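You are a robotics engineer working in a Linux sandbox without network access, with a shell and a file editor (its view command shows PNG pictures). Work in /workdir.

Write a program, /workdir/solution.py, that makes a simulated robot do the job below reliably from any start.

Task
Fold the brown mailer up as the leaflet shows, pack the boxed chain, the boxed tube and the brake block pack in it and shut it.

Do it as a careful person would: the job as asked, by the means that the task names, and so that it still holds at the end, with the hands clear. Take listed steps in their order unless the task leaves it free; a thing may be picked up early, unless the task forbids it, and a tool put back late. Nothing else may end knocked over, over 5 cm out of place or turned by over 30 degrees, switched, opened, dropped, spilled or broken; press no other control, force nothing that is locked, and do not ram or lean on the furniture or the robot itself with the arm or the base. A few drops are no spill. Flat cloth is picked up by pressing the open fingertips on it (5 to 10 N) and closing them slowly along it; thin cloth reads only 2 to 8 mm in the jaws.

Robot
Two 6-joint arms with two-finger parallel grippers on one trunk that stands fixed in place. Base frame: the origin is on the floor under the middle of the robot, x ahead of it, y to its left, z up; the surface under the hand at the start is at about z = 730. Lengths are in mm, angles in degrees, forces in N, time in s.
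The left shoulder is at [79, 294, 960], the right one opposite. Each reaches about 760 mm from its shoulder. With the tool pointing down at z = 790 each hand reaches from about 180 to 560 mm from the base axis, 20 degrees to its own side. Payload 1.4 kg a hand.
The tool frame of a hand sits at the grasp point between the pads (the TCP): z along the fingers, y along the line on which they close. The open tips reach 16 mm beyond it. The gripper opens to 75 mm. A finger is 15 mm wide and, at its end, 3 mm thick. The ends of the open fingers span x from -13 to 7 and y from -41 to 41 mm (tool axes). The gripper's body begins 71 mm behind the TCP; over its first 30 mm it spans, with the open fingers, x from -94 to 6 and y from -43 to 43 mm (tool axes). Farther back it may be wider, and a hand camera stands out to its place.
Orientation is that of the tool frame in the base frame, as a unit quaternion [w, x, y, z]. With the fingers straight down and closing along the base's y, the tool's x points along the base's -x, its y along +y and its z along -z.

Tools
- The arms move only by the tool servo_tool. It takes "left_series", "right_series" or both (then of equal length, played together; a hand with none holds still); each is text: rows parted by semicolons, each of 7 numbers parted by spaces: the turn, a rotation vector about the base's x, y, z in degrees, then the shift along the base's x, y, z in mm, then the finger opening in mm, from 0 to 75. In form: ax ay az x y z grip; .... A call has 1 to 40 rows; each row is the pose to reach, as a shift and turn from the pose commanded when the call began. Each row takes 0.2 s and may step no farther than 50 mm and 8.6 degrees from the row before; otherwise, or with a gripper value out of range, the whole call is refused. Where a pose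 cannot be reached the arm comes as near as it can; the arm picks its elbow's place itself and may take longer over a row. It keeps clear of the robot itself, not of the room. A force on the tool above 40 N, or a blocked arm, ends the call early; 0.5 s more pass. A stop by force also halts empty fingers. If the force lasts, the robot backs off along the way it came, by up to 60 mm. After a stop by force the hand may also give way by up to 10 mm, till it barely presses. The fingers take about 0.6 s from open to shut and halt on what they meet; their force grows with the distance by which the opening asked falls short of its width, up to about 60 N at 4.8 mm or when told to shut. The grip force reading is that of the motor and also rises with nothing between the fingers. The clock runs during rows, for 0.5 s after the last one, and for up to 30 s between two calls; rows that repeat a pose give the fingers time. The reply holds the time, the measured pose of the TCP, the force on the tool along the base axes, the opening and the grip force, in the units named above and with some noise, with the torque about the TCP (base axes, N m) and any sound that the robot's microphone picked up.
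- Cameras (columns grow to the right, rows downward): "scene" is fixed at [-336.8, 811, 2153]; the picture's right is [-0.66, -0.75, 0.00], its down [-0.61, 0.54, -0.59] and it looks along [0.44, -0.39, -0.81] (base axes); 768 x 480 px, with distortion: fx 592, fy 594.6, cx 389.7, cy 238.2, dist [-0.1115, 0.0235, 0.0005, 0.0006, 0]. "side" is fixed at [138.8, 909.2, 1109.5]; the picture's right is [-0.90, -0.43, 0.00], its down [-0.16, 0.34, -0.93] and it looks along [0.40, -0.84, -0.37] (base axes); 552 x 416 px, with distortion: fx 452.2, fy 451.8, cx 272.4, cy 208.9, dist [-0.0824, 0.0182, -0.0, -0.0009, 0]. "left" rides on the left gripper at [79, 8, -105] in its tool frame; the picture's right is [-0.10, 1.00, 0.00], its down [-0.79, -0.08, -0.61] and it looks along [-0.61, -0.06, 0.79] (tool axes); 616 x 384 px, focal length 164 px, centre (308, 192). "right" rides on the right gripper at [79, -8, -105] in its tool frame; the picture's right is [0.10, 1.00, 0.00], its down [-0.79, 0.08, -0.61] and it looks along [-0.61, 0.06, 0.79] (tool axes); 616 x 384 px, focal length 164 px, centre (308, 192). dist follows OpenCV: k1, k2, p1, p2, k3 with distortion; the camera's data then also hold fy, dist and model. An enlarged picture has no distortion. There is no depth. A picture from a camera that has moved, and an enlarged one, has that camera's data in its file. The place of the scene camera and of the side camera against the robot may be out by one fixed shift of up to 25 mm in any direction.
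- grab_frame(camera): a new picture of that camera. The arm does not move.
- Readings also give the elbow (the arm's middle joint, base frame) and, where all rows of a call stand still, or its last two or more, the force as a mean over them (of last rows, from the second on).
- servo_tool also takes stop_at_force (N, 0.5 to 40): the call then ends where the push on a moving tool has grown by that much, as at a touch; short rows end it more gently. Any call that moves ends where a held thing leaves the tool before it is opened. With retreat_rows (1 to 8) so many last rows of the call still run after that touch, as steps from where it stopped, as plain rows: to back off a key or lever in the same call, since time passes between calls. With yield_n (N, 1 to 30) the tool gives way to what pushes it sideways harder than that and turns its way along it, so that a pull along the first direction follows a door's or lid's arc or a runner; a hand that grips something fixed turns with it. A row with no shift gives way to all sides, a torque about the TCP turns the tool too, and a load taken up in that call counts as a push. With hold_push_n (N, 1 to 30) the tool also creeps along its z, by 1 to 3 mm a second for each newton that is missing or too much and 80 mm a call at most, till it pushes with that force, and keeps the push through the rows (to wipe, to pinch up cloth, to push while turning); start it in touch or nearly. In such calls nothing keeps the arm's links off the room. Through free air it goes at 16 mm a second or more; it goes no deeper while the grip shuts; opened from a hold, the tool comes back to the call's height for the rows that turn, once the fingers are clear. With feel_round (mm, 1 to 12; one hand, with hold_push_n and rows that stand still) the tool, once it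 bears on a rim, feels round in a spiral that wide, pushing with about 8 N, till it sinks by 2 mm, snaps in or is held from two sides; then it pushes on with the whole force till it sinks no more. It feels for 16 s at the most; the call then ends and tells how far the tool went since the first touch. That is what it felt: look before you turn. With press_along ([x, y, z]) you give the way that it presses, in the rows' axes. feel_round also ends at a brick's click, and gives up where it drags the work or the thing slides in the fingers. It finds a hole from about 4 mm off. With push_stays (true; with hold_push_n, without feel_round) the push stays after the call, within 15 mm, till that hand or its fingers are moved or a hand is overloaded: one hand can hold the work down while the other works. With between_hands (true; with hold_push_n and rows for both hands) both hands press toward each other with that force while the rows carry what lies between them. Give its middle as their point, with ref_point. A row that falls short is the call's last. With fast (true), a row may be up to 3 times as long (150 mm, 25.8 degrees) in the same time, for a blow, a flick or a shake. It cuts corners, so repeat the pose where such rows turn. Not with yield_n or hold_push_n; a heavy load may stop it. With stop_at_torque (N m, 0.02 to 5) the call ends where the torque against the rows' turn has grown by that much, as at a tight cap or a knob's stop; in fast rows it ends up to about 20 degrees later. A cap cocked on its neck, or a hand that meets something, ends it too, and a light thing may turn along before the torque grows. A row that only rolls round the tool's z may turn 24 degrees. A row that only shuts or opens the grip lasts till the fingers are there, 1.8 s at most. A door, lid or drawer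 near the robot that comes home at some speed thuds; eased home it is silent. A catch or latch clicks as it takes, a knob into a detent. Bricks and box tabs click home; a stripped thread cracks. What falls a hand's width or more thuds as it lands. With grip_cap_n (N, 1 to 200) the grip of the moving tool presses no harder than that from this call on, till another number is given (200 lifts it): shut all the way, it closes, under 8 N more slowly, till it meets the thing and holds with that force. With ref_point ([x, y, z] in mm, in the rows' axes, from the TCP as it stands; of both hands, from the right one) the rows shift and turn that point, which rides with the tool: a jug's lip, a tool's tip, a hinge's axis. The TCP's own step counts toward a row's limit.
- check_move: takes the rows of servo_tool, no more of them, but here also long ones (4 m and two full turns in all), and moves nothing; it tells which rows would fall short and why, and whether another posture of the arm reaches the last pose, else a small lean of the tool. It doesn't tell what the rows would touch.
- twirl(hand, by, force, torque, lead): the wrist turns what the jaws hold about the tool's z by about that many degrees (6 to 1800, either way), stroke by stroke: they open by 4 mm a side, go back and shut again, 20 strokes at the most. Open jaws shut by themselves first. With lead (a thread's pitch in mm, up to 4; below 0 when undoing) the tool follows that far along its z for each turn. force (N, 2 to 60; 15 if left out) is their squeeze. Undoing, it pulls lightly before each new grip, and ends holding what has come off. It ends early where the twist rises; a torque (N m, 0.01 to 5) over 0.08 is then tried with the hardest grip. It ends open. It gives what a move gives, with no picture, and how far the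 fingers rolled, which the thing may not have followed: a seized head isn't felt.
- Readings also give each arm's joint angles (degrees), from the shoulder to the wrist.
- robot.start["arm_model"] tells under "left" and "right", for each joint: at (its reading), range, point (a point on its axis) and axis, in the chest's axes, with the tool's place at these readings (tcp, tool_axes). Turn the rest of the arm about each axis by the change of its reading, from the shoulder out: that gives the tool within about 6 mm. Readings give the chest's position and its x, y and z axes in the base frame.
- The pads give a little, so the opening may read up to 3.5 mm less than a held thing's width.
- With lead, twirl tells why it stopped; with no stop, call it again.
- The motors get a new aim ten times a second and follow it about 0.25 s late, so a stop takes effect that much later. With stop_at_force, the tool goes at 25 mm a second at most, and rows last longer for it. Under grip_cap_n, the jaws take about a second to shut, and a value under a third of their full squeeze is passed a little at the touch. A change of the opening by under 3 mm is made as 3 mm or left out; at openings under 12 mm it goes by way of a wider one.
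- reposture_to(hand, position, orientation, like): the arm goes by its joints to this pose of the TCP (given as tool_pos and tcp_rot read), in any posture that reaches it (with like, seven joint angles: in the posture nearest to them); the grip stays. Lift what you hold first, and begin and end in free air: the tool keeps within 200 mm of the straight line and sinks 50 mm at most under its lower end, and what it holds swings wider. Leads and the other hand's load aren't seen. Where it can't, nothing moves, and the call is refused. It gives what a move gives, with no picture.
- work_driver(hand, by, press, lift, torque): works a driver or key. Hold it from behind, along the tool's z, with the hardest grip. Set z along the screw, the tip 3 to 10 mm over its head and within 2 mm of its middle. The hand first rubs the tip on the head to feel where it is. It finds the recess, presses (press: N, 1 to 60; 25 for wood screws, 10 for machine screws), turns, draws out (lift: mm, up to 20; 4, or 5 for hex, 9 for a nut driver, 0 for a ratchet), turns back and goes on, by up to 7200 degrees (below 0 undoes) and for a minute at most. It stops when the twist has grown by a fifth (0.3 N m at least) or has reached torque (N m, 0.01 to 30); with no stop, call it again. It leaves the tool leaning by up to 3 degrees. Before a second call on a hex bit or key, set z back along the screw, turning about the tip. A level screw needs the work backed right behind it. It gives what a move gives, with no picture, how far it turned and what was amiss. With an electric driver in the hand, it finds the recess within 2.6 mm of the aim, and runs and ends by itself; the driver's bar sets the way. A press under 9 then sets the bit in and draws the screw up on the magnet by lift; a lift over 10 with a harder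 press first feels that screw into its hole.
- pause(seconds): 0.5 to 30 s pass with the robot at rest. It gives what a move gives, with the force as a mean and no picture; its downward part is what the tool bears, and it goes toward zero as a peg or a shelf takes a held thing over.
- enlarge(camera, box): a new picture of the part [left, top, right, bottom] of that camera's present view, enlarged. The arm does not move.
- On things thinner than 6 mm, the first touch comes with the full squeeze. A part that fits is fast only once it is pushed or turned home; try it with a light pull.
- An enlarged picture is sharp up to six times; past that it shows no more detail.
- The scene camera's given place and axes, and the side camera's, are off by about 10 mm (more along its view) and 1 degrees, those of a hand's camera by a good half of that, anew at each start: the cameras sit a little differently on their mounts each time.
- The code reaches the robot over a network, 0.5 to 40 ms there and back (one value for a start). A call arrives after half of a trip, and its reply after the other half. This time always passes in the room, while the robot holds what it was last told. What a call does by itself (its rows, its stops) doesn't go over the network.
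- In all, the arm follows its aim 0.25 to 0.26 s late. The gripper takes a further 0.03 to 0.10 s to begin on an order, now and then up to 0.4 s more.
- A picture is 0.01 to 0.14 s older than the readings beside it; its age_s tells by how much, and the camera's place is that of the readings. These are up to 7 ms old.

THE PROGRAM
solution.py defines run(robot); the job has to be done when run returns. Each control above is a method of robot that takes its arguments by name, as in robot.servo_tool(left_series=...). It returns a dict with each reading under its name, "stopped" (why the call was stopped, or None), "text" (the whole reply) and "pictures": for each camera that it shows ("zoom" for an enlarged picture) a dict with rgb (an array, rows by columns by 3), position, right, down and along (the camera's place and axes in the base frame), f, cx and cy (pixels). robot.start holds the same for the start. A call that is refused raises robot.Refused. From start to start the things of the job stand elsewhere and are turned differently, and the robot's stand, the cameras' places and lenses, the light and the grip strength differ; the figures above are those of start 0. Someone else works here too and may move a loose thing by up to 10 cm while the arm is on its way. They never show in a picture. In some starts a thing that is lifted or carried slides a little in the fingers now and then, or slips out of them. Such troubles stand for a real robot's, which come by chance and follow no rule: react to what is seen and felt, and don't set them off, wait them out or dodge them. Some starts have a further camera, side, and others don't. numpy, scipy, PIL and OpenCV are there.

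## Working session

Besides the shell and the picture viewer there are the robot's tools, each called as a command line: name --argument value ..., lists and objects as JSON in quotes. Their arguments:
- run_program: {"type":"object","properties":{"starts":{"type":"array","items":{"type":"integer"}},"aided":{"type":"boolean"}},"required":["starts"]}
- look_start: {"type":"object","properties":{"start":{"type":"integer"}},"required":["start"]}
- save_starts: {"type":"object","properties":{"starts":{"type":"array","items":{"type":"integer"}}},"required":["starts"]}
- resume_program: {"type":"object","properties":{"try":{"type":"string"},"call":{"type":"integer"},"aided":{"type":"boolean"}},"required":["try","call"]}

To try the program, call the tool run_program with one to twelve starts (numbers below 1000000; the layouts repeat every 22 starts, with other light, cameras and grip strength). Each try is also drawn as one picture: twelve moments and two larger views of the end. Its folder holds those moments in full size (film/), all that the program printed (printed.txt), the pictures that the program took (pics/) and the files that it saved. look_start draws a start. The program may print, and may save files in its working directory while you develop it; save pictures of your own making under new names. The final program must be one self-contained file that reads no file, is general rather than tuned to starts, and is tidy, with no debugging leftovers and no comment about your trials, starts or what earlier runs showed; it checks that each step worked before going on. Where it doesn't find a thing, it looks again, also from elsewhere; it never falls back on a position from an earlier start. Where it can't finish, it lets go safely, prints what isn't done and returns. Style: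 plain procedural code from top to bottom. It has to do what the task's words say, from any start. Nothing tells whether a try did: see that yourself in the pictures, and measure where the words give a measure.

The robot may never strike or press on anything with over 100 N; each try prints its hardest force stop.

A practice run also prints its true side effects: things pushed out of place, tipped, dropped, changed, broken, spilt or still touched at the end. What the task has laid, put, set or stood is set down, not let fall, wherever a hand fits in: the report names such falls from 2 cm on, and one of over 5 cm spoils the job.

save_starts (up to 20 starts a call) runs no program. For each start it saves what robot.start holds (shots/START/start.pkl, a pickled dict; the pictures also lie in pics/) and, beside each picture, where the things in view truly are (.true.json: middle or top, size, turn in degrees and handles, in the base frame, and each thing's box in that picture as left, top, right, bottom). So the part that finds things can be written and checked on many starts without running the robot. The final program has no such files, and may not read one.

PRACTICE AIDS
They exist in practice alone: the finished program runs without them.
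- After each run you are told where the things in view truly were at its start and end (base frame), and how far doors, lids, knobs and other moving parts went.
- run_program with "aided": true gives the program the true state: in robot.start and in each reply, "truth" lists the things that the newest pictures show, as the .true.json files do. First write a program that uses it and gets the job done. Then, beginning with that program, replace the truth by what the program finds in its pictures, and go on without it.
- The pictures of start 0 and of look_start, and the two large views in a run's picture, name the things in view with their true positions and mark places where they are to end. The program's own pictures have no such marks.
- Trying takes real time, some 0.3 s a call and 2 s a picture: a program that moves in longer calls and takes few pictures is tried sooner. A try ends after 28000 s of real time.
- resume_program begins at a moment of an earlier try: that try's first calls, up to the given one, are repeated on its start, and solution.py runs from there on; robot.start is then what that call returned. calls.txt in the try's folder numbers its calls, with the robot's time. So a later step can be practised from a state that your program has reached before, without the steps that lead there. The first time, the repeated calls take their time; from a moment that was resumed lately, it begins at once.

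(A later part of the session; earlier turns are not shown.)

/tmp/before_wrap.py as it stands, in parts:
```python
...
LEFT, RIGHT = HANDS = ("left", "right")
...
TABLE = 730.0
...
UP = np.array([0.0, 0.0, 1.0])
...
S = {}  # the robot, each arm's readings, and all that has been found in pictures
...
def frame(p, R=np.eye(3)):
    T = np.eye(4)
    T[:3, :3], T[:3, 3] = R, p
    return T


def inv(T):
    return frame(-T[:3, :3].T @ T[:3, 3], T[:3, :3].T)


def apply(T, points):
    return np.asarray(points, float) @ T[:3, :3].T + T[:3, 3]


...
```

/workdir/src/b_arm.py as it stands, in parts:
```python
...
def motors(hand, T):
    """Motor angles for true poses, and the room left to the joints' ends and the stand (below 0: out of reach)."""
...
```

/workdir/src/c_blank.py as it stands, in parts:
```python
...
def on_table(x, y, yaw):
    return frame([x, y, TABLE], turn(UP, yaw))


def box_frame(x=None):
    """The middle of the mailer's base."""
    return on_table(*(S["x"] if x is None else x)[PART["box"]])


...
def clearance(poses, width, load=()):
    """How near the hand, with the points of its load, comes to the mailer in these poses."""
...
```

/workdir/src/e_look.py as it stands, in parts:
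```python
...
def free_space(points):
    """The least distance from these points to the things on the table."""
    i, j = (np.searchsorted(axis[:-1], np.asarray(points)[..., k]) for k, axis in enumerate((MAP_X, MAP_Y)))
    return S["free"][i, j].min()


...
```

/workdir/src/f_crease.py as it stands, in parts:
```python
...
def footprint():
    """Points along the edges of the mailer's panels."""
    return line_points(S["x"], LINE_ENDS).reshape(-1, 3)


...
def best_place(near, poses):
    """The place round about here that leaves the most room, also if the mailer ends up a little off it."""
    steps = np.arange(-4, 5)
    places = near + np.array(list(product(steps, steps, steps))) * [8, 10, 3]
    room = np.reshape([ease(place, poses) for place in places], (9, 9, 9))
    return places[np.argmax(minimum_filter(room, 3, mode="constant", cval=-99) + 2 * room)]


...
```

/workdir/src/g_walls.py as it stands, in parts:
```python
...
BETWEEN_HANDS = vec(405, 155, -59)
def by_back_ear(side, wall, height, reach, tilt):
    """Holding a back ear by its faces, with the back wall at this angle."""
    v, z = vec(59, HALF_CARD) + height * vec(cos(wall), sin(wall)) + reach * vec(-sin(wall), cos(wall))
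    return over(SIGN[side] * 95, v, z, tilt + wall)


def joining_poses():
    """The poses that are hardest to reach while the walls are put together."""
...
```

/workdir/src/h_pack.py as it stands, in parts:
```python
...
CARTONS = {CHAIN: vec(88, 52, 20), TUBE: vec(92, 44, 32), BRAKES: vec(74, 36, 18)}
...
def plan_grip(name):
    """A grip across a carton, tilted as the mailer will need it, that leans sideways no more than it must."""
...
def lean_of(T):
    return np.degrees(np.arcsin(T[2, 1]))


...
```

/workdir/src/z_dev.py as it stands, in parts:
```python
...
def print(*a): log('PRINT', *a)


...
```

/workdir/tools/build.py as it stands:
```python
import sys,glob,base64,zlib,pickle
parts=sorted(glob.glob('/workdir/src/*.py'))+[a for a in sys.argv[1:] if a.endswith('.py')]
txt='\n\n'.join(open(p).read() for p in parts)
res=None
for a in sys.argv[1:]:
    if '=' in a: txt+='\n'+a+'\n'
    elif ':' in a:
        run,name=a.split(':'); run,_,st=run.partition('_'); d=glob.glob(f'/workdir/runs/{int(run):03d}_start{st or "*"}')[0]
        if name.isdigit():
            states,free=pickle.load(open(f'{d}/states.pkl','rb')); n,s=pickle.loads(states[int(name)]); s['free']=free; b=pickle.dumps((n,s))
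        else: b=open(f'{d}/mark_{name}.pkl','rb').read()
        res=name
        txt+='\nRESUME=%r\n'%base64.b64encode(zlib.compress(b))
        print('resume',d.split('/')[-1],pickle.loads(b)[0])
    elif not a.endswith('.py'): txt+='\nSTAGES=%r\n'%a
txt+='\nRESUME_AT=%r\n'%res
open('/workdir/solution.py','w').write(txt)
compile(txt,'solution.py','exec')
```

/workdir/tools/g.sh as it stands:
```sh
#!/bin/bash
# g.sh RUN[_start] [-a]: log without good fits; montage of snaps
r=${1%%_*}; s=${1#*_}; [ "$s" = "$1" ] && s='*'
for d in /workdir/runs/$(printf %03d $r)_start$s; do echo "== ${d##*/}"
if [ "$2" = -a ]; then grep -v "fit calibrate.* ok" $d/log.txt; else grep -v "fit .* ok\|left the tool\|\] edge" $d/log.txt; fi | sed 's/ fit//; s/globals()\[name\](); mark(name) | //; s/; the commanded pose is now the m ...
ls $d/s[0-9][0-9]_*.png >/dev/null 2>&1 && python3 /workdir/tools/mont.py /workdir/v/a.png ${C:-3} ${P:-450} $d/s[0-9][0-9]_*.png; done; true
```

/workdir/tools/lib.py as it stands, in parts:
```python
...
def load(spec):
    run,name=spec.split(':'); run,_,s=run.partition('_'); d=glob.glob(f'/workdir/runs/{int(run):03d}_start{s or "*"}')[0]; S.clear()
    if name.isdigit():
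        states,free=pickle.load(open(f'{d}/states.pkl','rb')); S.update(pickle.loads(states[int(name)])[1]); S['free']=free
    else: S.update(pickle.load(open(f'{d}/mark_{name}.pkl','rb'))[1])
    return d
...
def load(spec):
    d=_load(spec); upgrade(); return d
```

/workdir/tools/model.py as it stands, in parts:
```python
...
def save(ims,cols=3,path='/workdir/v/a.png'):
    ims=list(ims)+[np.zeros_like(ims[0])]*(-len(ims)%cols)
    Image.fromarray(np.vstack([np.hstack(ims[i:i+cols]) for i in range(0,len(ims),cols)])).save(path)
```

```bash
cd /workdir && ls runs/104_start110 runs/104_start110/pics | head -20; ls runs/104_start110/pics | wc -l; head -c 1200 runs/104_start110/calls.txt; echo; sed -n '270,331p' runs/104_start110/calls.txt | cut -c1-200; cat tools/rl.py | head -30
```

```text
runs/104_start110:
calls.txt
film
film.png
pics
printed.txt
solution.py

runs/104_start110/pics:
000_left.json
000_left.png
000_right.json
000_right.png
000_scene.json
000_scene.png
000_side.json
000_side.png
004_zoom.json
004_zoom.png
006_zoom.json
116
1 3.4 s servo_tool
2 5.1 s servo_tool
3 5.2 s enlarge
4 7.5 s servo_tool
5 7.6 s enlarge
6 13.1 s servo_tool
7 13.1 s enlarge
8 16.1 s servo_tool
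9 16.2 s enlarge
10 16.4 s enlarge
11 18.6 s servo_tool
12 18.7 s enlarge
13 21.5 s servo_tool
14 21.5 s enlarge
15 24.3 s servo_tool
16 24.4 s enlarge
17 27.2 s servo_tool
18 27.2 s enlarge
19 30.8 s servo_tool
20 30.9 s enlarge
21 32.9 s servo_tool
22 32.9 s enlarge
23 35.3 s servo_tool
24 35.3 s enlarge
25 38.5 s servo_tool
26 43.1 s servo_tool
27 43.1 s enlarge
28 45.5 s servo_tool
29 45.5 s enlarge
30 45.8 s enlarge
31 48.2 s servo_tool
32 48.2 s enlarge
33 50.7 s servo_tool
34 50.7 s enlarge
35 53.5 s servo_tool
36 53.5 s enlarge
37 56.0 s servo_tool
38 56.0 s enlarge
39 58.6 s servo_tool
40 58.6 s enlarge
41 60.8 s servo_tool
42 60.9 s enlarge
43 63.5 s servo_tool
44 63.5 s enlarge
45 68.6 s servo_tool
46 71.2 s servo_tool
47 71.2 s enlarge
48 73.8 s servo_tool
49 75.3 s servo_tool
50 76.2 s servo_tool
51 77.2 s servo_tool
52 78.5 s servo_tool
53 84.3 s servo_tool
54 85.4 s servo_tool
55 87.1 s servo_tool
56 88.6 s servo_tool
57 89.8 s servo_tool
58 90.9 s servo_tool
59 92.7 s servo_tool
60 96.0 s servo_tool
61 96.0 s enlarge
62 99
270 578.2 s servo_tool
271 579.1 s servo_tool
272 580.2 s servo_tool
273 581.2 s servo_tool
274 582.1 s servo_tool
275 584.5 s servo_tool
276 584.5 s enlarge
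277 588.9 s servo_tool
278 593.1 s servo_tool
279 593.1 s enlarge
280 595.1 s servo_tool
281 595.1 s enlarge
282 599.9 s servo_tool
283 603.0 s servo_tool
284 603.0 s enlarge
285 607.2 s servo_tool
286 608.7 s servo_tool
287 609.7 s servo_tool
288 610.6 s servo_tool
289 616.8 s servo_tool
290 620.9 s servo_tool
291 621.0 s enlarge
292 622.3 s servo_tool
293 623.4 s servo_tool
294 625.1 s servo_tool
295 626.9 s servo_tool
296 626.9 s enlarge
297 628.2 s servo_tool
298 629.4 s servo_tool
299 631.3 s servo_tool
300 632.6 s servo_tool
301 632.7 s enlarge
302 634.4 s servo_tool
303 635.5 s servo_tool
304 637.5 s servo_tool
305 639.3 s servo_tool
306 640.2 s servo_tool
307 641.4 s servo_tool
308 643.1 s servo_tool
309 646.9 s servo_tool
310 650.4 s servo_tool
311 650.5 s enlarge
312 653.0 s servo_tool
313 653.0 s enlarge
314 655.6 s servo_tool
315 655.6 s enlarge
316 658.9 s servo_tool
317 658.9 s enlarge
318 661.7 s servo_tool
319 661.8 s enlarge
320 664.9 s servo_tool
321 664.9 s enlarge
322 667.9 s servo_tool
323 668.0 s enlarge
324 669.8 s servo_tool
325 670.7 s servo_tool
326 672.5 s servo_tool
327 673.4 s servo_tool
328 674.6 s servo_tool
329 676.3 s servo_tool
330 679.1 s servo_tool
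331 680.2 s servo_tool
import pickle,glob,sys,re
for d in sorted(sum((glob.glob('/workdir/runs/'+a) for a in sys.argv[1:]),[])):
    try: C=pickle.load(open(d+'/calls.pkl','rb')); txt=open(d+'/trace.txt').read()
    except Exception: continue
    L=[m for l in txt.splitlines() if (m:=re.match(r'\[(\d+) \d+s\] (\S+) ([lr]) @(\S+) z\S+ F(\S+) w(\S+) g(\S+)',l))]
    base=int(re.findall(r'^\[(\d+)',txt,re.M)[-1])-len(C)
    for h,side in (('r','right'),('l','left')):
        out=[]; k=0
        for m in L:
            if m[3]==h and re.search('>wrap_side|>roll_side|>seat',m[2]):
                r=C[int(m[1])-base-1][2]; T={t['name'].replace('brown mailer ',''):t.get('now') for t in r.get('truth',[])}
                k+=1
                if h=='l' and float(m[6])<3 and k==1 and float(m[6])>1: k=0; continue
                if k<4: continue
                g=lambda n:f"{T[n]:.0f}" if n in T else '?'
                if k==4: out.append(f"{m[1]} FW{g('front wall')} BW{g('back wall')}")
                out.append(f"z{m[4].split(',')[2]} w{float(m[6]):.0f} F{m[5].split(',')[2]} {g(side+' wall top')}/{g(side+' inner wall')}"+('*'*str(r.get('heard')).count('click'))+('!' if r.get('stopped') and 'force' in r['stopped'] else ''))
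        if out: print(d.split('/')[-1][:3]+d.split('start')[-1].rjust(4),h,' | '.join(out[:int(__import__('os').environ.get('N',9))]), f'({len(out)-1})')
```

View /workdir/runs/104_start110/film.png

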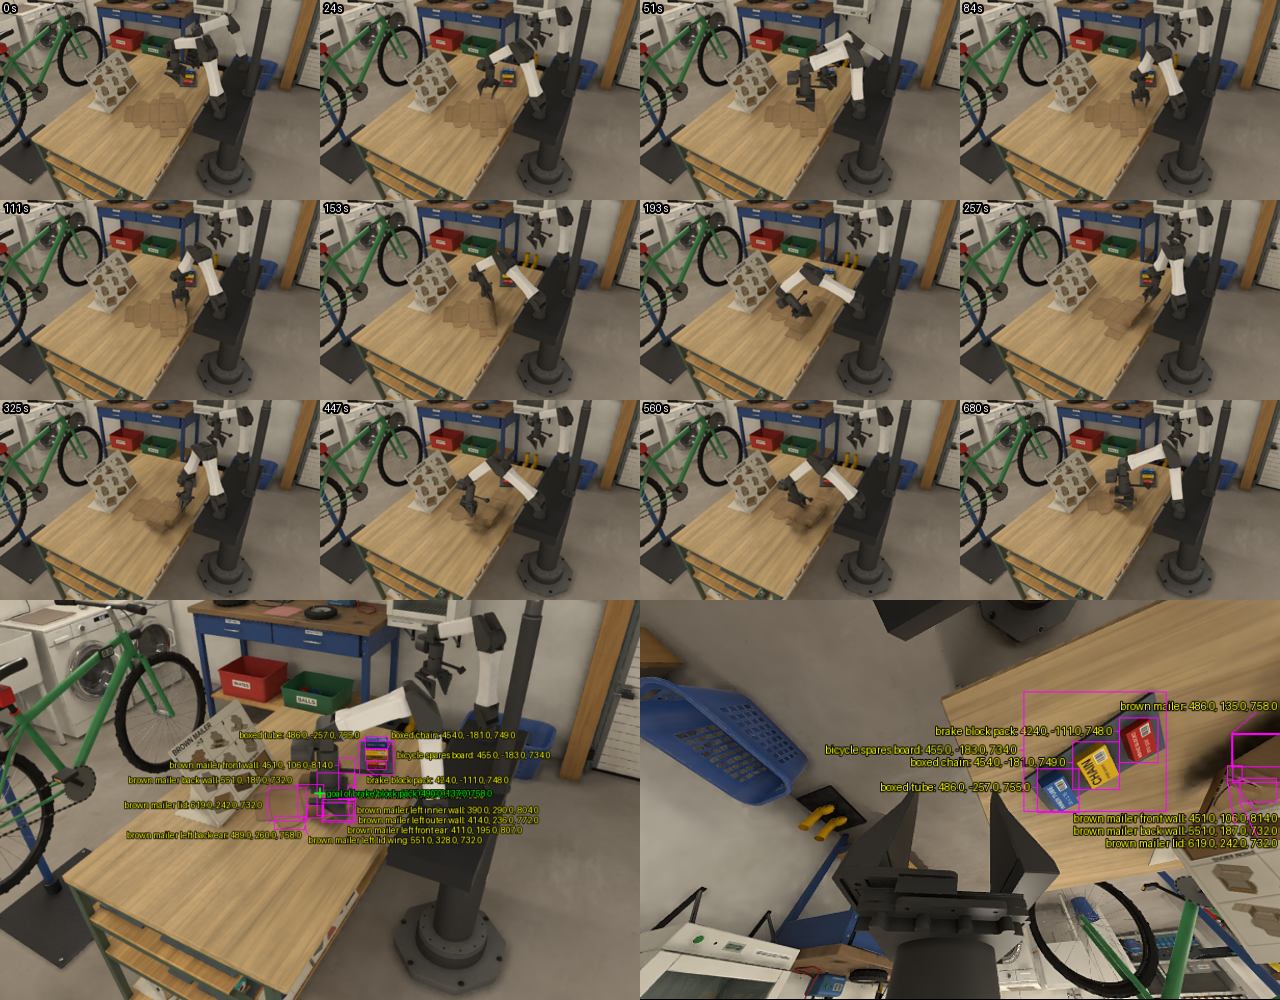

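```bash
cd /workdir && ls runs/104_start110/pics | grep png | tail -22 | tr '\n' ' '; cat tools/mont.py; cat runs/104_start110/pics/285_zoom.json; sed -n '255,270p' runs/104_start110/calls.txt | tr '\n' ';'
```

```text
212_zoom.png 226_zoom.png 244_zoom.png 253_zoom.png 267_zoom.png 284_zoom.png 297_zoom.png 306_zoom.png 318_zoom.png 322_zoom.png 324_zoom.png 327_zoom.png 334_zoom.png 340_zoom.png 345_zoom.png 355_zoom.png 357_zoom.png 359_zoom.png 362_zoom.png 364_zoom.png 366_zoom.png 368_zoom.png import sys
from PIL import Image, ImageDraw
# usage: mont.py out cols width files...
out=sys.argv[1]; cols=int(sys.argv[2]); w=int(sys.argv[3]); fs=sys.argv[4:]
ims=[Image.open(f).convert('RGB') for f in fs]
ims=[i.resize((w,int(i.height*w/i.width)),Image.LANCZOS) for i in ims]
h=max(i.height for i in ims); rows=(len(ims)+cols-1)//cols
M=Image.new('RGB',(cols*w,rows*h))
for k,i in enumerate(ims):
    d=ImageDraw.Draw(i); t='/'.join(fs[k].split('/')[-3:]); d.rectangle([0,0,6*len(t)+4,11],fill=(0,0,0)); d.text((2,0),t,fill=(255,255,0))
    M.paste(i,((k%cols)*w,(k//cols)*h))
M.save(out)
255 535.1 s servo_tool;256 535.1 s enlarge;257 538.0 s servo_tool;258 540.2 s servo_tool;259 541.1 s servo_tool;260 547.3 s servo_tool;261 559.8 s pause;262 562.8 s servo_tool;263 565.5 s servo_tool;264 565.6 s enlarge;265 570.2 s servo_tool;266 571.8 s servo_tool;267 572.7 s servo_tool;268 573.7 s servo_tool;269 576.8 s servo_tool;270 578.2 s servo_tool;cat: runs/104_start110/pics/285_zoom.json: No such file or directory
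```

```bash
cd /workdir && P=runs/104_start110/pics; python3 tools/mont.py /tmp/m.png 3 520 $P/{306,318,322,324,327,334,340,345,355}_zoom.png; for n in 306 318 322 324 327 334 340 345 355; do python3 -c "
import json;j=json.load(open('$P/${n}_zoom.json'));print($n,{k:j[k] for k in j if k in ('position','along')})"; done
```

```text
306 {'position': [263.7, 309.3, 991.5], 'along': [0.7349, -0.071, -0.6744]}
318 {'position': [336.1, 93.4, 986.9], 'along': [0.7027, 0.3075, -0.6416]}
322 {'position': [316.1, 8.6, 948.6], 'along': [0.8072, 0.4565, -0.374]}
324 {'position': [278.1, 54.1, 917.4], 'along': [0.8351, 0.4636, -0.2962]}
327 {'position': [337.4, 97.0, 989.5], 'along': [0.7022, 0.2979, -0.6466]}
334 {'position': [363.5, -6.6, 906.4], 'along': [0.8148, 0.4574, -0.3564]}
340 {'position': [391.7, 3.4, 927.0], 'along': [0.7742, 0.417, -0.4763]}
345 {'position': [394.0, 5.9, 928.5], 'along': [0.7778, 0.4255, -0.4626]}
355 {'position': [322.2, 82.8, 1018.0], 'along': [0.6572, 0.2881, -0.6965]}
```

View /tmp/m.png

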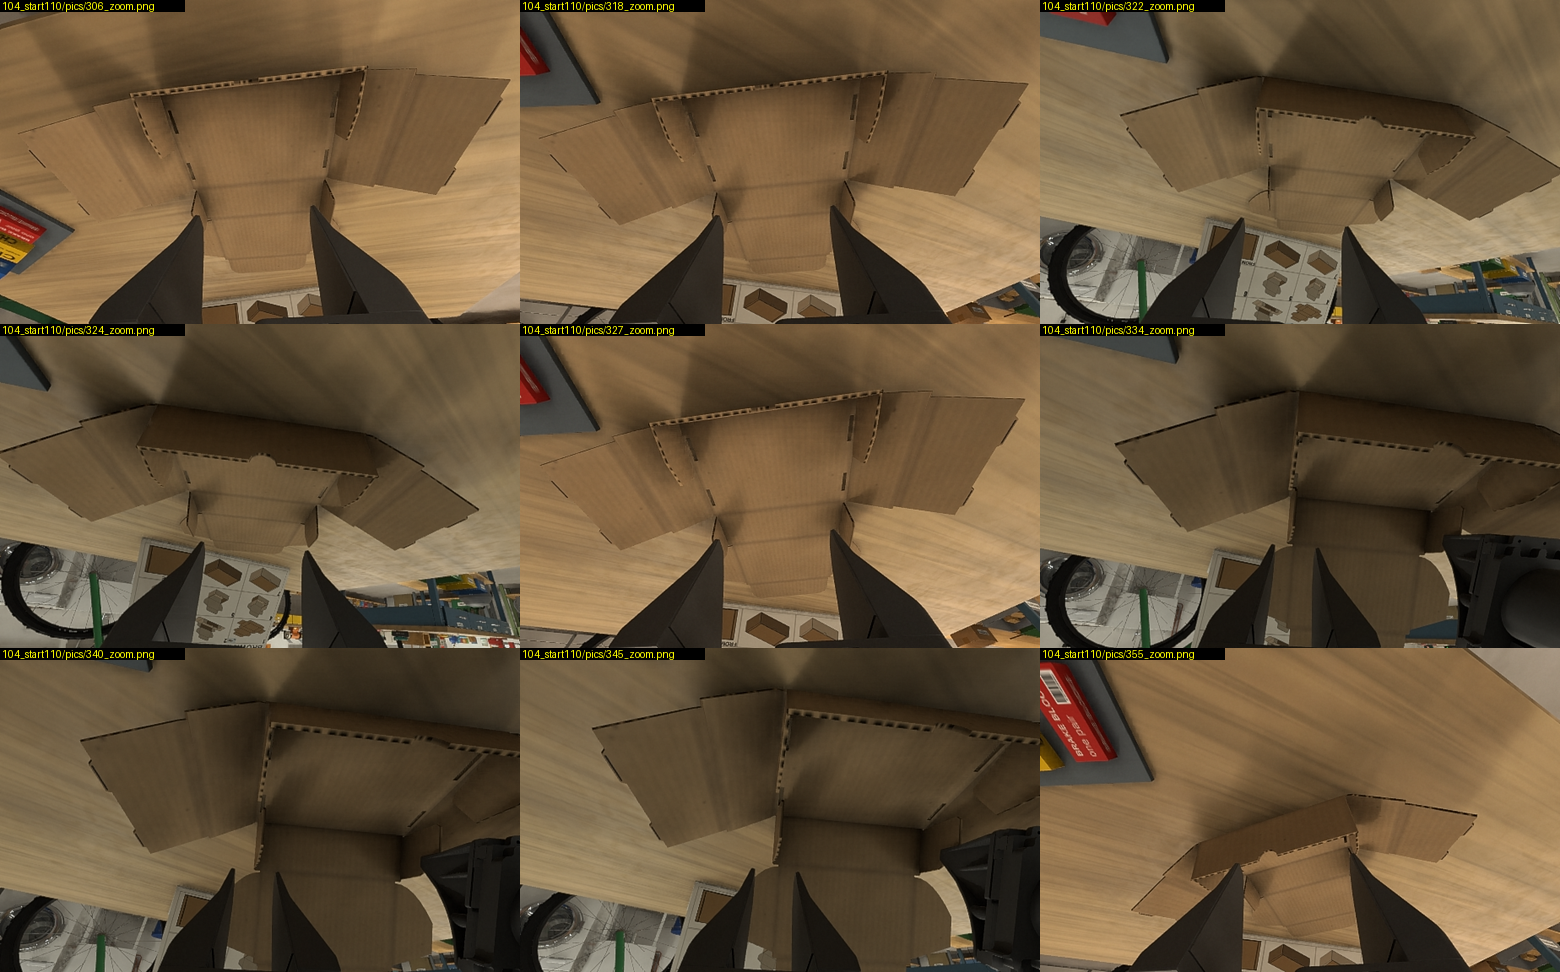

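```bash
cd /workdir && P=runs/104_start101/pics; ls $P | grep png | tail -32 | tr '\n' ' '; for f in $(ls $P/*zoom.json | tail -32); do python3 -c "
import json;j=json.load(open('$f'));print('$f'[-13:-10],[round(x) for x in j['position']],end='; ')"; done; python3 tools/build.py survey,crease_front,crease_sides,to_work_place,stand_walls,join_walls,pack,after
```

```text
280_zoom.png 292_zoom.png 314_zoom.png 330_zoom.png 343_zoom.png 346_zoom.png 348_zoom.png 356_zoom.png 364_zoom.png 366_zoom.png 374_zoom.png 381_zoom.png 383_zoom.png 393_zoom.png 395_zoom.png 397_zoom.png 406_zoom.png 408_zoom.png 411_zoom.png 416_zoom.png 418_zoom.png 423_zoom.png 425_zoom.png 427_zoom.png 433_zoom.png 435_zoom.png 440_zoom.png 442_zoom.png 447_zoom.png 449_zoom.png 451_zoom.png 457_zoom.png 280 [266, 173, 905]; 292 [336, 2, 926]; 314 [268, 169, 935]; 330 [314, 99, 1025]; 343 [260, 67, 1025]; 346 [337, -263, 1002]; 348 [603, -328, 862]; 356 [272, 62, 890]; 364 [268, 57, 935]; 366 [512, -342, 908]; 374 [288, 23, 899]; 381 [268, 57, 940]; 383 [651, -321, 903]; 393 [263, 58, 940]; 395 [476, -233, 960]; 397 [601, -77, 900]; 406 [265, 56, 937]; 408 [607, -68, 868]; 411 [688, -297, 869]; 416 [265, 56, 938]; 418 [600, -78, 868]; 423 [266, 56, 937]; 425 [607, -67, 868]; 427 [689, -297, 868]; 433 [264, 56, 938]; 435 [601, -78, 867]; 440 [265, 57, 937]; 442 [609, -59, 858]; 447 [265, 57, 938]; 449 [606, -69, 866]; 451 [689, -298, 870]; 457 [265, 57, 940]; 
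```

run_program --starts '[101,110]' --aided true

```text
start 101: the program ran to its end; ended at 754 s after 371 calls; force stops 1, the hardest at 44 N; side effects: none; picture: runs/105_start101/film.png
truly, at the start (base frame, mm): brown mailer middle [467.0, 256.0, 731.0], turned -61.0 degrees; boxed chain middle [573.0, -205.0, 749.0], turned 99.0 degrees; brown mailer inside top [470.0, 258.0, 733.0], turned -61.0 degrees; boxed tube middle [492.0, -217.0, 755.0], turned 96.0 degrees; brake block pack middle [648.0, -195.0, 748.0], turned 98.0 degrees; brown mailer front wall middle [389.0, 212.0, 731.0], turned to 0.0 degrees (shut 90.0, open 0.0); brown mailer right front ear middle [449.0, 107.0, 731.0], turned to -0.0 degrees (shut 90.0, open 0.0); brown mailer right outer wall middle [529.0, 143.0, 731.0], turned to -0.0 degrees (shut 90.0, open 0.0); brown mailer left front ear middle [331.0, 319.0, 731.0], turned to -0.0 degrees (shut 90.0, open 0.0); brown mailer right wall top middle [546.0, 113.0, 731.0], turned to 0.0 degrees (shut 90.0, open 0.0); brown mailer right inner wall middle [562.0, 84.0, 731.0], turned to 0.0 degrees (shut 90.0, open 0.0); brown mailer left outer wall middle [404.0, 369.0, 731.0], turned to -0.0 degrees (shut 90.0, open 0.0); brown mailer back wall middle [545.0, 299.0, 731.0], turned to -0.0 degrees (shut 90.0, open 0.0); brown mailer right back ear middle [603.0, 193.0, 731.0], turned to 0.0 degrees (shut 90.0, open 0.0); brown mailer left wall top middle [388.0, 398.0, 731.0], turned to 0.0 degrees (shut 90.0, open 0.0); brown mailer left inner wall middle [371.0, 427.0, 731.0], turned to 0.0 degrees (shut 90.0, open 0.0)
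truly, at the end (base frame, mm): brown mailer middle [380.0, 129.0, 731.0], turned -63.0 degrees; boxed chain middle [386.0, 127.0, 743.0], turned 29.0 degrees; brown mailer inside top [383.0, 131.0, 733.0], turned -63.0 degrees; boxed tube middle [407.0, 80.0, 749.0], turned 28.0 degrees; brake block pack middle [363.0, 177.0, 742.0], turned 28.0 degrees; brown mailer left lid wing middle [383.0, 254.0, 851.0], turned to 1.3 degrees (shut 90.0, open 0.0); brown mailer left wall top middle [336.0, 214.0, 793.0], turned to 85.1 degrees (shut 90.0, open 0.0); brown mailer left back ear middle [366.0, 229.0, 761.0], turned to 89.5 degrees (shut 90.0, open 0.0); brown mailer left outer wall middle [335.0, 217.0, 762.0], turned to 89.6 degrees (shut 90.0, open 0.0); brown mailer left inner wall middle [338.0, 210.0, 763.0], turned to 94.2 degrees (shut 90.0, open 0.0); brown mailer left front ear middle [307.0, 198.0, 761.0], turned to 89.5 degrees (shut 90.0, open 0.0); brown mailer tuck flap middle [435.0, 158.0, 934.0], turned to 0.0 degrees (shut 90.0, open 0.0); brown mailer lid middle [434.0, 157.0, 850.0], turned to -0.4 degrees (shut 90.0, open 0.0); brown mailer back wall middle [432.0, 156.0, 762.0], turned to 89.3 degrees (shut 90.0, open 0.0); brown mailer front wall middle [327.0, 102.0, 762.0], turned to 89.2 degrees (shut 90.0, open 0.0); bicycle spares board middle [571.0, -206.0, 734.0], turned 98.0 degrees
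truly, parts that move: brown mailer front wall turns from 90 (shut) to 0 (open) degrees: 0 at the start, 0 to 132 on the way, 89.2 at the end; brown mailer right front ear turns from 90 (shut) to 0 (open) degrees: -0 at the start, -0.3 to 149.9 on the way, 89.5 at the end; brown mailer right outer wall turns from 90 (shut) to 0 (open) degrees: -0 at the start, -0 to 90.4 on the way, 89.6 at the end; brown mailer left front ear turns from 90 (shut) to 0 (open) degrees: -0 at the start, -0.1 to 149.9 on the way, 89.5 at the end; brown mailer right wall top turns from 90 (shut) to 0 (open) degrees: 0 at the start, 0 to 98.7 on the way, 80.9 at the end; brown mailer right inner wall turns from 90 (shut) to 0 (open) degrees: 0 at the start, 0 to 109 on the way, 98.4 at the end; brown mailer left outer wall turns from 90 (shut) to 0 (open) degrees: -0 at the start, -0 to 90.4 on the way, 89.6 at the end; brown mailer back wall turns from 90 (shut) to 0 (open) degrees: -0 at the start, -0.1 to 89.3 on the way, 89.3 at the end

start 110: the program ran to its end; ended at 748 s after 368 calls; force stops 1, the hardest at 40 N; side effects: none; picture: runs/105_start110/film.png
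truly, at the start (base frame, mm): brown mailer middle [407.0, 270.0, 731.0], turned -61.0 degrees; boxed chain middle [454.0, -181.0, 749.0], turned -156.0 degrees; brown mailer inside top [410.0, 272.0, 733.0], turned -61.0 degrees; boxed tube middle [486.0, -257.0, 755.0], turned -159.0 degrees; brake block pack middle [424.0, -111.0, 748.0], turned -157.0 degrees; brown mailer right front ear middle [389.0, 121.0, 731.0], turned to -0.0 degrees (shut 90.0, open 0.0); brown mailer front wall middle [329.0, 226.0, 731.0], turned to 0.0 degrees (shut 90.0, open 0.0); brown mailer right outer wall middle [470.0, 157.0, 731.0], turned to -0.0 degrees (shut 90.0, open 0.0); brown mailer right wall top middle [486.0, 127.0, 731.0], turned to 0.0 degrees (shut 90.0, open 0.0); brown mailer right inner wall middle [502.0, 98.0, 731.0], turned to 0.0 degrees (shut 90.0, open 0.0); bicycle spares board middle [455.0, -183.0, 734.0], turned -157.0 degrees; brown mailer right back ear middle [543.0, 207.0, 731.0], turned to 0.0 degrees (shut 90.0, open 0.0); brown mailer left front ear middle [271.0, 333.0, 731.0], turned to -0.0 degrees (shut 90.0, open 0.0); brown mailer back wall middle [485.0, 313.0, 731.0], turned to -0.0 degrees (shut 90.0, open 0.0); brown mailer left outer wall middle [344.0, 382.0, 731.0], turned to -0.0 degrees (shut 90.0, open 0.0); brown mailer left wall top middle [328.0, 412.0, 731.0], turned to 0.0 degrees (shut 90.0, open 0.0)
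truly, at the end (base frame, mm): brown mailer middle [388.0, 136.0, 731.0], turned -57.0 degrees; boxed chain middle [389.0, 141.0, 743.0], turned -146.0 degrees; brown mailer inside top [391.0, 138.0, 733.0], turned -57.0 degrees; boxed tube middle [419.0, 90.0, 749.0], turned -147.0 degrees; brake block pack middle [361.0, 189.0, 742.0], turned -147.0 degrees; brown mailer left lid wing middle [377.0, 260.0, 851.0], turned to 1.3 degrees (shut 90.0, open 0.0); brown mailer left wall top middle [335.0, 215.0, 793.0], turned to 81.0 degrees (shut 90.0, open 0.0); brown mailer left back ear middle [363.0, 233.0, 761.0], turned to 89.5 degrees (shut 90.0, open 0.0); brown mailer left outer wall middle [334.0, 218.0, 762.0], turned to 89.6 degrees (shut 90.0, open 0.0); brown mailer left inner wall middle [338.0, 212.0, 764.0], turned to 98.2 degrees (shut 90.0, open 0.0); brown mailer tuck flap middle [439.0, 169.0, 934.0], turned to 0.0 degrees (shut 90.0, open 0.0); brown mailer left front ear middle [308.0, 197.0, 761.0], turned to 89.5 degrees (shut 90.0, open 0.0); brown mailer lid middle [438.0, 169.0, 850.0], turned to 0.2 degrees (shut 90.0, open 0.0); brown mailer back wall middle [437.0, 169.0, 762.0], turned to 89.3 degrees (shut 90.0, open 0.0); bicycle spares board middle [455.0, -183.0, 734.0], turned -157.0 degrees; brown mailer front wall middle [338.0, 103.0, 762.0], turned to 89.3 degrees (shut 90.0, open 0.0)
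truly, parts that move: brown mailer right front ear turns from 90 (shut) to 0 (open) degrees: -0 at the start, -0.5 to 148.7 on the way, 89.5 at the end; brown mailer front wall turns from 90 (shut) to 0 (open) degrees: 0 at the start, 0 to 131.4 on the way, 89.3 at the end; brown mailer right outer wall turns from 90 (shut) to 0 (open) degrees: -0 at the start, -0 to 90.4 on the way, 89.6 at the end; brown mailer right wall top turns from 90 (shut) to 0 (open) degrees: 0 at the start, -0.1 to 99.7 on the way, 81.3 at the end; brown mailer right inner wall turns from 90 (shut) to 0 (open) degrees: 0 at the start, 0 to 108 on the way, 98 at the end; brown mailer right back ear turns from 90 (shut) to 0 (open) degrees: 0 at the start, 0 to 154.1 on the way, 89.5 at the end; brown mailer left front ear turns from 90 (shut) to 0 (open) degrees: -0 at the start, -0.1 to 150.3 on the way, 89.5 at the end; brown mailer back wall turns from 90 (shut) to 0 (open) degrees: -0 at the start, -0.2 to 89.3 on the way, 89.3 at the end
```

```bash
cd /workdir && grep -h "edge" runs/105_start110/log.txt; W=150 tools/g.sh 105_110 -a | sed -n '/MARK crease_sides/,/MARK stand_walls/p'; W=150 tools/g.sh 105_101 -a | sed -n '/MARK join_walls/,/MARK pack/p' | grep -v "^.*look r"; grep -h "pick" runs/105_start101/trace.txt | tail -7 | cut -c1-140; P=runs/104_start101/pics; python3 tools/mont.py /tmp/m.png 3 480 $P/{366,383,395,397,408,411}_zoom.png; sed -n '336,360p' runs/104_start101/calls.txt | tr '\n' ';'
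```

```text
[45 69s] edge 225.0 [-1.5  0.1  0.7  0.1 -3.   0.  -5.8  3.1 -0.   0.2 -0.2 -0.1  0.2  1.2  2.6] [ 0.5  1.5 -1.6  0.8  0.4 -3.6 10.   3.4 -6.7 -0.   0.2 -0.3 -0.2 -1.2 -0.5]
[213 478s] MARK crease_sides real 681 M360,298,-87 BW=-0 FW=78 LBE=91 LFE=89 LOW=32 RBE=92 RFE=88 ROW=32
[225 497s] look l ok 129/151:0.37 err-4,2,1
[228 506s] look r ok 120/147:0.34 err-4,3,1
[230 508s] look r ok 115/144:0.31 err-4,3,1 !RIW6/0
[233 516s] look l ok 119/143:0.28 err-4,3,1
[233 516s] MARK to_work_place real 730 M439,143,-63 BW=-0 FW=78 LBE=91 LFE=89 LOW=32 RBE=92 RFE=88 ROW=32
[240 534s] glance r ok 94/117:0.32 err-5,2,0 BW=72 LID=-1
[250 547s] glance l ok 85/108:0.29 err-6,3,1 BW=86
[261 563s] glance r ok 84/115:0.24 err-8,3,0 FW=89 BW=89 LOW=34
[261 563s] MARK stand_walls real 822 M448,146,-66 BW=88 FW=89 LBE=92 LFE=93 LOW=32 RBE=88 RFE=88
[303 637s] MARK join_walls real 984 M440,134,-65 FW=89 LFE=90 LIW=95 LWT=84 RFE=90 RIW=98 RWT=81
[315 656s] look l ok 89/112:0.30 err-3,2,0
[318 664s] spot chain at568,-209,739 err-5,-4,0,0
[318 664s] spot tube at488,-221,739 err-4,-4,0,1
[318 664s] spot pack at640,-199,739 err-8,-4,0,2
[320 668s] spot chain at568,-211,739 err-5,-6,0,1
[328 680s] arrive r ok 81/96:0.35 err-3,3,0
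[335 690s] spot chain in-3,5 err-5,4,0,0 true-3,4
[337 694s] spot tube at490,-220,739 err-2,-3,0,1
[345 706s] arrive r ok 62/81:0.27 err-2,1,0
[352 716s] spot chain in-2,4 err-4,3,0,0 true-3,4
[352 716s] spot tube in56,5 err-1,4,0,1 true55,1
[354 720s] spot pack at644,-199,739 err-4,-4,0,1
[362 733s] arrive r ok 52/65:0.28 err-5,1,0
[369 743s] spot chain in5,6 err-3,3,0,0 true5,4
[369 743s] spot tube in57,6 err0,4,0,1 true56,2
[369 743s] spot pack in-51,11 err-1,5,0,-1 true-50,7
[370 748s] MARK pack real 1115 M380,129,-63 BW=89 FW=89 LBE=90 LFE=90 LIW=94 LOW=90 LWT=85
[342 702s] pack>pick r @362,-68,61 z-26,10 F0,2,-5 w43.3 g14
[353 720s] pick>travel r @415,74,99 z-20,24 F-2,-5,1 w74.5 g0
[355 722s] pack>pick r @417,78,78 z-20,24 F-5,-11,0 w53.4 g0
[356 724s] pick>place r @416,79,21 z-20,24 F-6,-13,2 w53.4 g0
[357 725s] pick>place r @418,82,22 z-20,25 F-5,-12,2 w53.4 g0
[358 726s] pack>pick r @415,77,14 z-20,24 F4,6,0 w37.8 g16
[359 728s] pack>pick r @416,78,51 z-20,24 F4,8,-3 w37.8 g17
336 689.9 s servo_tool;337 689.9 s enlarge;338 691.1 s servo_tool;339 693.0 s servo_tool;340 694.0 s servo_tool;341 696.0 s servo_tool;342 696.9 s servo_tool;343 698.2 s servo_tool;344 700.0 s servo_tool;345 704.1 s servo_tool;346 704.1 s enlarge;347 708.8 s servo_tool;348 708.9 s enlarge;349 711.6 s servo_tool;350 711.6 s enlarge;351 712.8 s servo_tool;352 714.9 s servo_tool;353 715.8 s servo_tool;354 717.8 s servo_tool;355 718.7 s servo_tool;356 720.4 s servo_tool;357 722.2 s servo_tool;358 726.3 s servo_tool;359 726.3 s enlarge;360 731.8 s servo_tool;
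```

View /tmp/m.png

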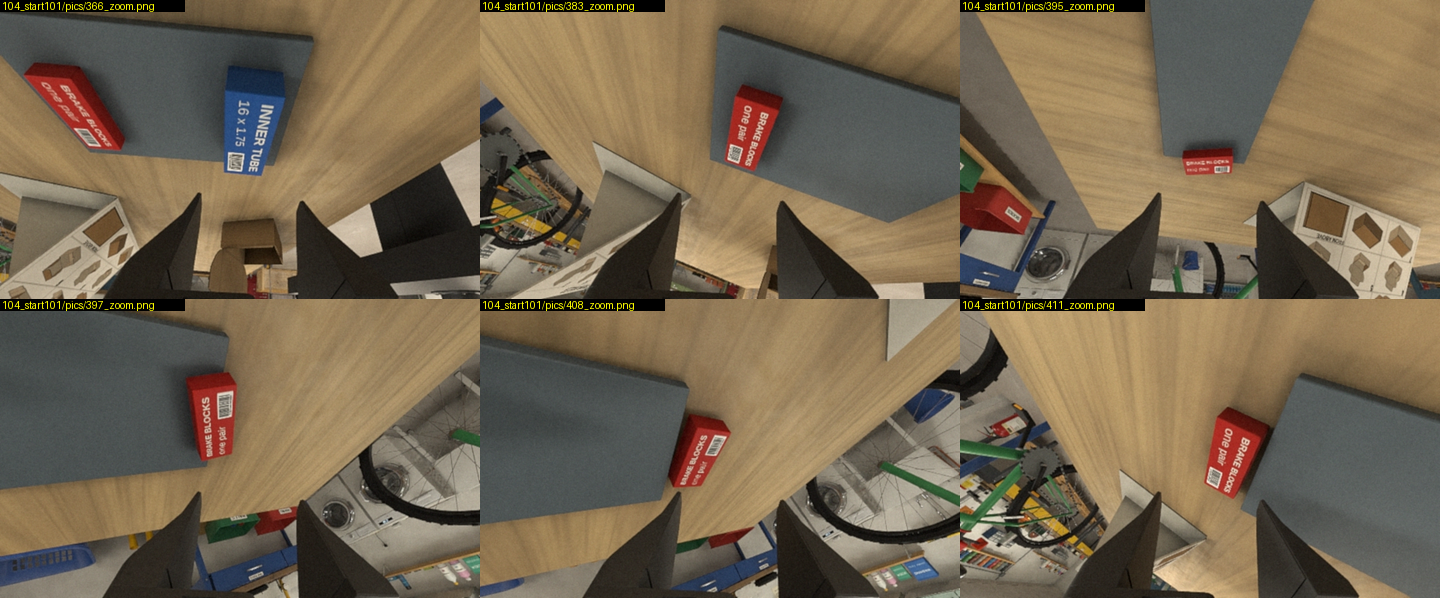

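```bash
cd /workdir && cat tools/lib.py | head -30; ls shots | tr '\n' ' '; cat > /tmp/a.py <<'EOF'
exec(open('/workdir/tools/lib.py').read())
import json
load('105_110:233')
P=joining_poses()
print('at',S['x'][30:33],{h:motors(h,np.array(P[h]))[1].round() for h in P})
print('best',best_place(BETWEEN_HANDS,P))
for x in (397,413,429):
    sh=on_table(x,145,-62)@inv(box_frame()); pts=footprint()
    print(x,{h:motors(h,sh@np.array(P[h]))[1].round() for h in P},free_space(apply(sh,pts[pts[:,2]<TABLE+48])))
for w in (56,62,70): print(w,[round(float(motors(RIGHT,by_back_ear(RIGHT,w,34,43,t))[1])) for t in range(-46,-20,3)])
print(86,[round(float(motors(RIGHT,by_back_ear(RIGHT,86.5,34,43,t))[1])) for t in range(-46,-20,3)], [round(clearance([by_back_ear(RIGHT,86.5,34,43,t)@frame([0,0,-60])],3)) for t in range(-46,-20,3)])
load('105_101:318')
for k in range(22):
    T={}
    for f in glob.glob(f'/workdir/shots/{k}/pics/*.true.json'):
        j=json.load(open(f)); j=j if isinstance(j,list) else j.get('things',j)
        for t in j: T[t['name']]=t
    out=[]
    for n in CARTONS:
        if n not in T: out.append('?'); continue
        c=T[n]['centre']; S[n]=(frame(9*UP)@on_table(c[0],c[1],T[n]['yaw']),CARTONS[n])
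        try: G=plan_grip(n); out.append(f"r{np.hypot(c[0]-60,c[1]+300):.0f} l{lean_of(G):.0f}")
        except RuntimeError: out.append('none')
    print(k,*out,sep=' | ')
EOF
python3 /tmp/a.py
```

```text
import glob,pickle,json,sys
for _p in sorted(glob.glob('/workdir/src/*.py')): exec(compile(open(_p).read(),_p,'exec'))
class FakeRobot:
    def __init__(s,n): s.start=pickle.load(open(f'/workdir/shots/{n}/start.pkl','rb'))
def truth_of(n):
    T={}
    for f in glob.glob(f'/workdir/shots/{n}/pics/*.true.json'):
        for t in json.load(open(f))['things']: T[t['name']]=t
    return T
def log(*a): print(*a)
import builtins; print=builtins.print
def load(spec):
    run,name=spec.split(':'); run,_,s=run.partition('_'); d=glob.glob(f'/workdir/runs/{int(run):03d}_start{s or "*"}')[0]; S.clear()
    if name.isdigit():
        states,free=pickle.load(open(f'{d}/states.pkl','rb')); S.update(pickle.loads(states[int(name)])[1]); S['free']=free
    else: S.update(pickle.load(open(f'{d}/mark_{name}.pkl','rb'))[1])
    return d
_load=load
def load(spec):
    d=_load(spec); upgrade(); return d
0 1 10 11 12 13 14 15 16 17 18 19 2 3 4 5 6 7 8 9 at [435.3 145.8 -62. ] {'left': array([17., 19., 20., 19., 26., 32., 31.]), 'right': array([25., 34., 38., 45., 48.])}
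best [429. 145. -62.]
397 {'left': array([26., 11., 12.,  6., 17., 24., 22.]), 'right': array([40., 49., 52., 56., 58.])} 46.9535
413 {'left': array([22., 14., 15., 13., 21., 27., 26.]), 'right': array([35., 44., 46., 52., 54.])} 41.968998
429 {'left': array([18., 18., 18., 17., 24., 30., 30.]), 'right': array([28., 37., 41., 47., 50.])} 32.9535
56 [-83, -70, -56, -43, -30, -16, 9, 20, 28]
62 [-51, -38, -24, -1, 14, 23, 31, 38, 43]
70 [3, 16, 25, 33, 39, 45, 50, 54, 58]
86 [52, 57, 61, 64, 62, 59, 56, 50, 44] [12, 10, 8, 6, 5, 4, 4, 4, 4]
0 | r412 l0 | r428 l0 | r410 l0
1 | r613 l0 | r562 l0 | r667 l-15
2 | r498 l0 | r581 l-15 | r423 l0
3 | r387 l0 | r314 l0 | r458 l0
4 | r485 l0 | r558 l3 | r420 l0
5 | r563 l0 | r635 l-15 | r498 l0
6 | r292 l0 | r242 l0 | r349 l0
7 | r373 l0 | r292 l0 | r449 l0
8 | r444 l0 | r369 l0 | r514 l0
9 | r538 l0 | r474 l0 | r599 l0
10 | r493 l0 | r411 l0 | r568 l12
11 | r297 l0 | r316 l0 | r299 l0
12 | r437 l0 | r514 l0 | r369 l0
13 | r522 l-3 | r439 l0 | r597 l-18
14 | r352 l0 | r340 l0 | r378 l0
15 | r319 l0 | r374 l0 | r279 l0
16 | r418 l0 | r472 l0 | r377 l0
17 | r544 l0 | r596 l0 | r502 l0
18 | r457 l0 | r512 l0 | r412 l0
19 | r283 l0 | r218 l0 | r350 l0
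20 | ? | ? | ?
21 | ? | ? | ?
```

```bash
cd /workdir && cat > solution.py <<'EOF'
from PIL import Image
def run(robot):
    def show(r, n):
        z = robot.enlarge(camera='right', box=[231, 125, 385, 221]); Image.fromarray(z['pictures']['zoom']['rgb'][::-1, ::-1]).save(f'h{n}.png')
        t = [(t['centre'], t['yaw'], t.get('tilt')) for t in z.get('truth', []) + r.get('truth', []) if 'brake' in t['name']][:1]
        print(r['right_tool_pos'], r['right_tcp_rot'], r['right_force'], r['right_width'], t)
    show(robot.start, 0)
    show(robot.servo_tool(right_series=';'.join(['0 0 0 0 0 -2.8 0'] * 7), grip_cap_n=14), 1)
EOF
```

```text
(no output)
```

resume_program --try "104_start101" --call 340 --aided true

```text
start 101: the program ran to its end; ended at 696 s after 3 calls; force stops 0; side effects: none; picture: runs/106_start101/film.png
truly, at the start (base frame, mm): brown mailer middle [467.0, 256.0, 731.0], turned -61.0 degrees; boxed chain middle [573.0, -205.0, 749.0], turned 99.0 degrees; brown mailer inside top [470.0, 258.0, 733.0], turned -61.0 degrees; boxed tube middle [492.0, -217.0, 755.0], turned 96.0 degrees; brake block pack middle [648.0, -195.0, 748.0], turned 98.0 degrees; brown mailer front wall middle [389.0, 212.0, 731.0], turned to 0.0 degrees (shut 90.0, open 0.0); brown mailer right front ear middle [449.0, 107.0, 731.0], turned to -0.0 degrees (shut 90.0, open 0.0); brown mailer right outer wall middle [529.0, 143.0, 731.0], turned to -0.0 degrees (shut 90.0, open 0.0); brown mailer left front ear middle [331.0, 319.0, 731.0], turned to -0.0 degrees (shut 90.0, open 0.0); brown mailer right wall top middle [546.0, 113.0, 731.0], turned to 0.0 degrees (shut 90.0, open 0.0); brown mailer right inner wall middle [562.0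, 84.0, 731.0], turned to 0.0 degrees (shut 90.0, open 0.0); brown mailer left outer wall middle [404.0, 369.0, 731.0], turned to -0.0 degrees (shut 90.0, open 0.0); brown mailer back wall middle [545.0, 299.0, 731.0], turned to -0.0 degrees (shut 90.0, open 0.0); brown mailer right back ear middle [603.0, 193.0, 731.0], turned to 0.0 degrees (shut 90.0, open 0.0); brown mailer left wall top middle [388.0, 398.0, 731.0], turned to 0.0 degrees (shut 90.0, open 0.0); brown mailer left inner wall middle [371.0, 427.0, 731.0], turned to 0.0 degrees (shut 90.0, open 0.0)
truly, at the end (base frame, mm): brown mailer middle [387.0, 125.0, 731.0], turned -62.0 degrees; boxed chain middle [389.0, 130.0, 743.0], turned 28.0 degrees; brown mailer inside top [390.0, 127.0, 733.0], turned -62.0 degrees; boxed tube middle [413.0, 78.0, 749.0], turned 28.0 degrees; brake block pack middle [660.0, -191.0, 748.0], turned 102.0 degrees; bicycle spares board middle [571.0, -206.0, 734.0], turned 98.0 degrees; brown mailer left lid wing middle [388.0, 250.0, 851.0], turned to 1.2 degrees (shut 90.0, open 0.0); brown mailer left wall top middle [342.0, 209.0, 793.0], turned to 80.3 degrees (shut 90.0, open 0.0); brown mailer left back ear middle [372.0, 225.0, 761.0], turned to 89.5 degrees (shut 90.0, open 0.0); brown mailer left outer wall middle [341.0, 212.0, 762.0], turned to 89.6 degrees (shut 90.0, open 0.0); brown mailer left inner wall middle [344.0, 206.0, 764.0], turned to 98.9 degrees (shut 90.0, open 0.0); brown mailer left front ear middle [313.0, 194.0, 761.0], turned to 89.5 degrees (shut 90.0, open 0.0); brown mailer tuck flap middle [441.0, 154.0, 934.0], turned to 0.0 degrees (shut 90.0, open 0.0); brown mailer right lid wing middle [491.0, 56.0, 851.0], turned to 1.2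 degrees (shut 90.0, open 0.0); brown mailer lid middle [440.0, 153.0, 850.0], turned to 0.2 degrees (shut 90.0, open 0.0); brown mailer right back ear middle [461.0, 57.0, 761.0], turned to 89.5 degrees (shut 90.0, open 0.0)
truly, parts that move: brown mailer front wall turns from 90 (shut) to 0 (open) degrees: 0 at the start, 0 to 132 on the way, 89.1 at the end; brown mailer right front ear turns from 90 (shut) to 0 (open) degrees: -0 at the start, -0 to 149.4 on the way, 89.5 at the end; brown mailer right outer wall turns from 90 (shut) to 0 (open) degrees: -0 at the start, -0 to 90.4 on the way, 89.6 at the end; brown mailer left front ear turns from 90 (shut) to 0 (open) degrees: -0 at the start, -0.1 to 149.8 on the way, 89.5 at the end; brown mailer right wall top turns from 90 (shut) to 0 (open) degrees: 0 at the start, 0 to 99.7 on the way, 80.8 at the end; brown mailer right inner wall turns from 90 (shut) to 0 (open) degrees: 0 at the start, 0 to 108.6 on the way, 98.5 at the end; brown mailer left outer wall turns from 90 (shut) to 0 (open) degrees: -0 at the start, -0 to 90.4 on the way, 89.6 at the end; brown mailer back wall turns from 90 (shut) to 0 (open) degrees: -0 at the start, -0.1 to 89.3 on the way, 89.3 at the end
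[649.5, -201.3, 774.9] [-0.282, 0.761, -0.58, -0.066] [-13.4, -0.1, 1.8] 53.8 [([648.0, -195.0, 748.0], 98.0, 0)]
[652.4, -199.5, 773.1] [-0.289, 0.76, -0.579, -0.063] [-12.0, -1.3, 1.3] 25.4 [([660.0, -191.0, 748.0], 102.0, 0)]
```

```bash
cd /workdir && python3 tools/mont.py /tmp/m.png 2 500 runs/106_start101/h?.png
```

```text
(no output)
```

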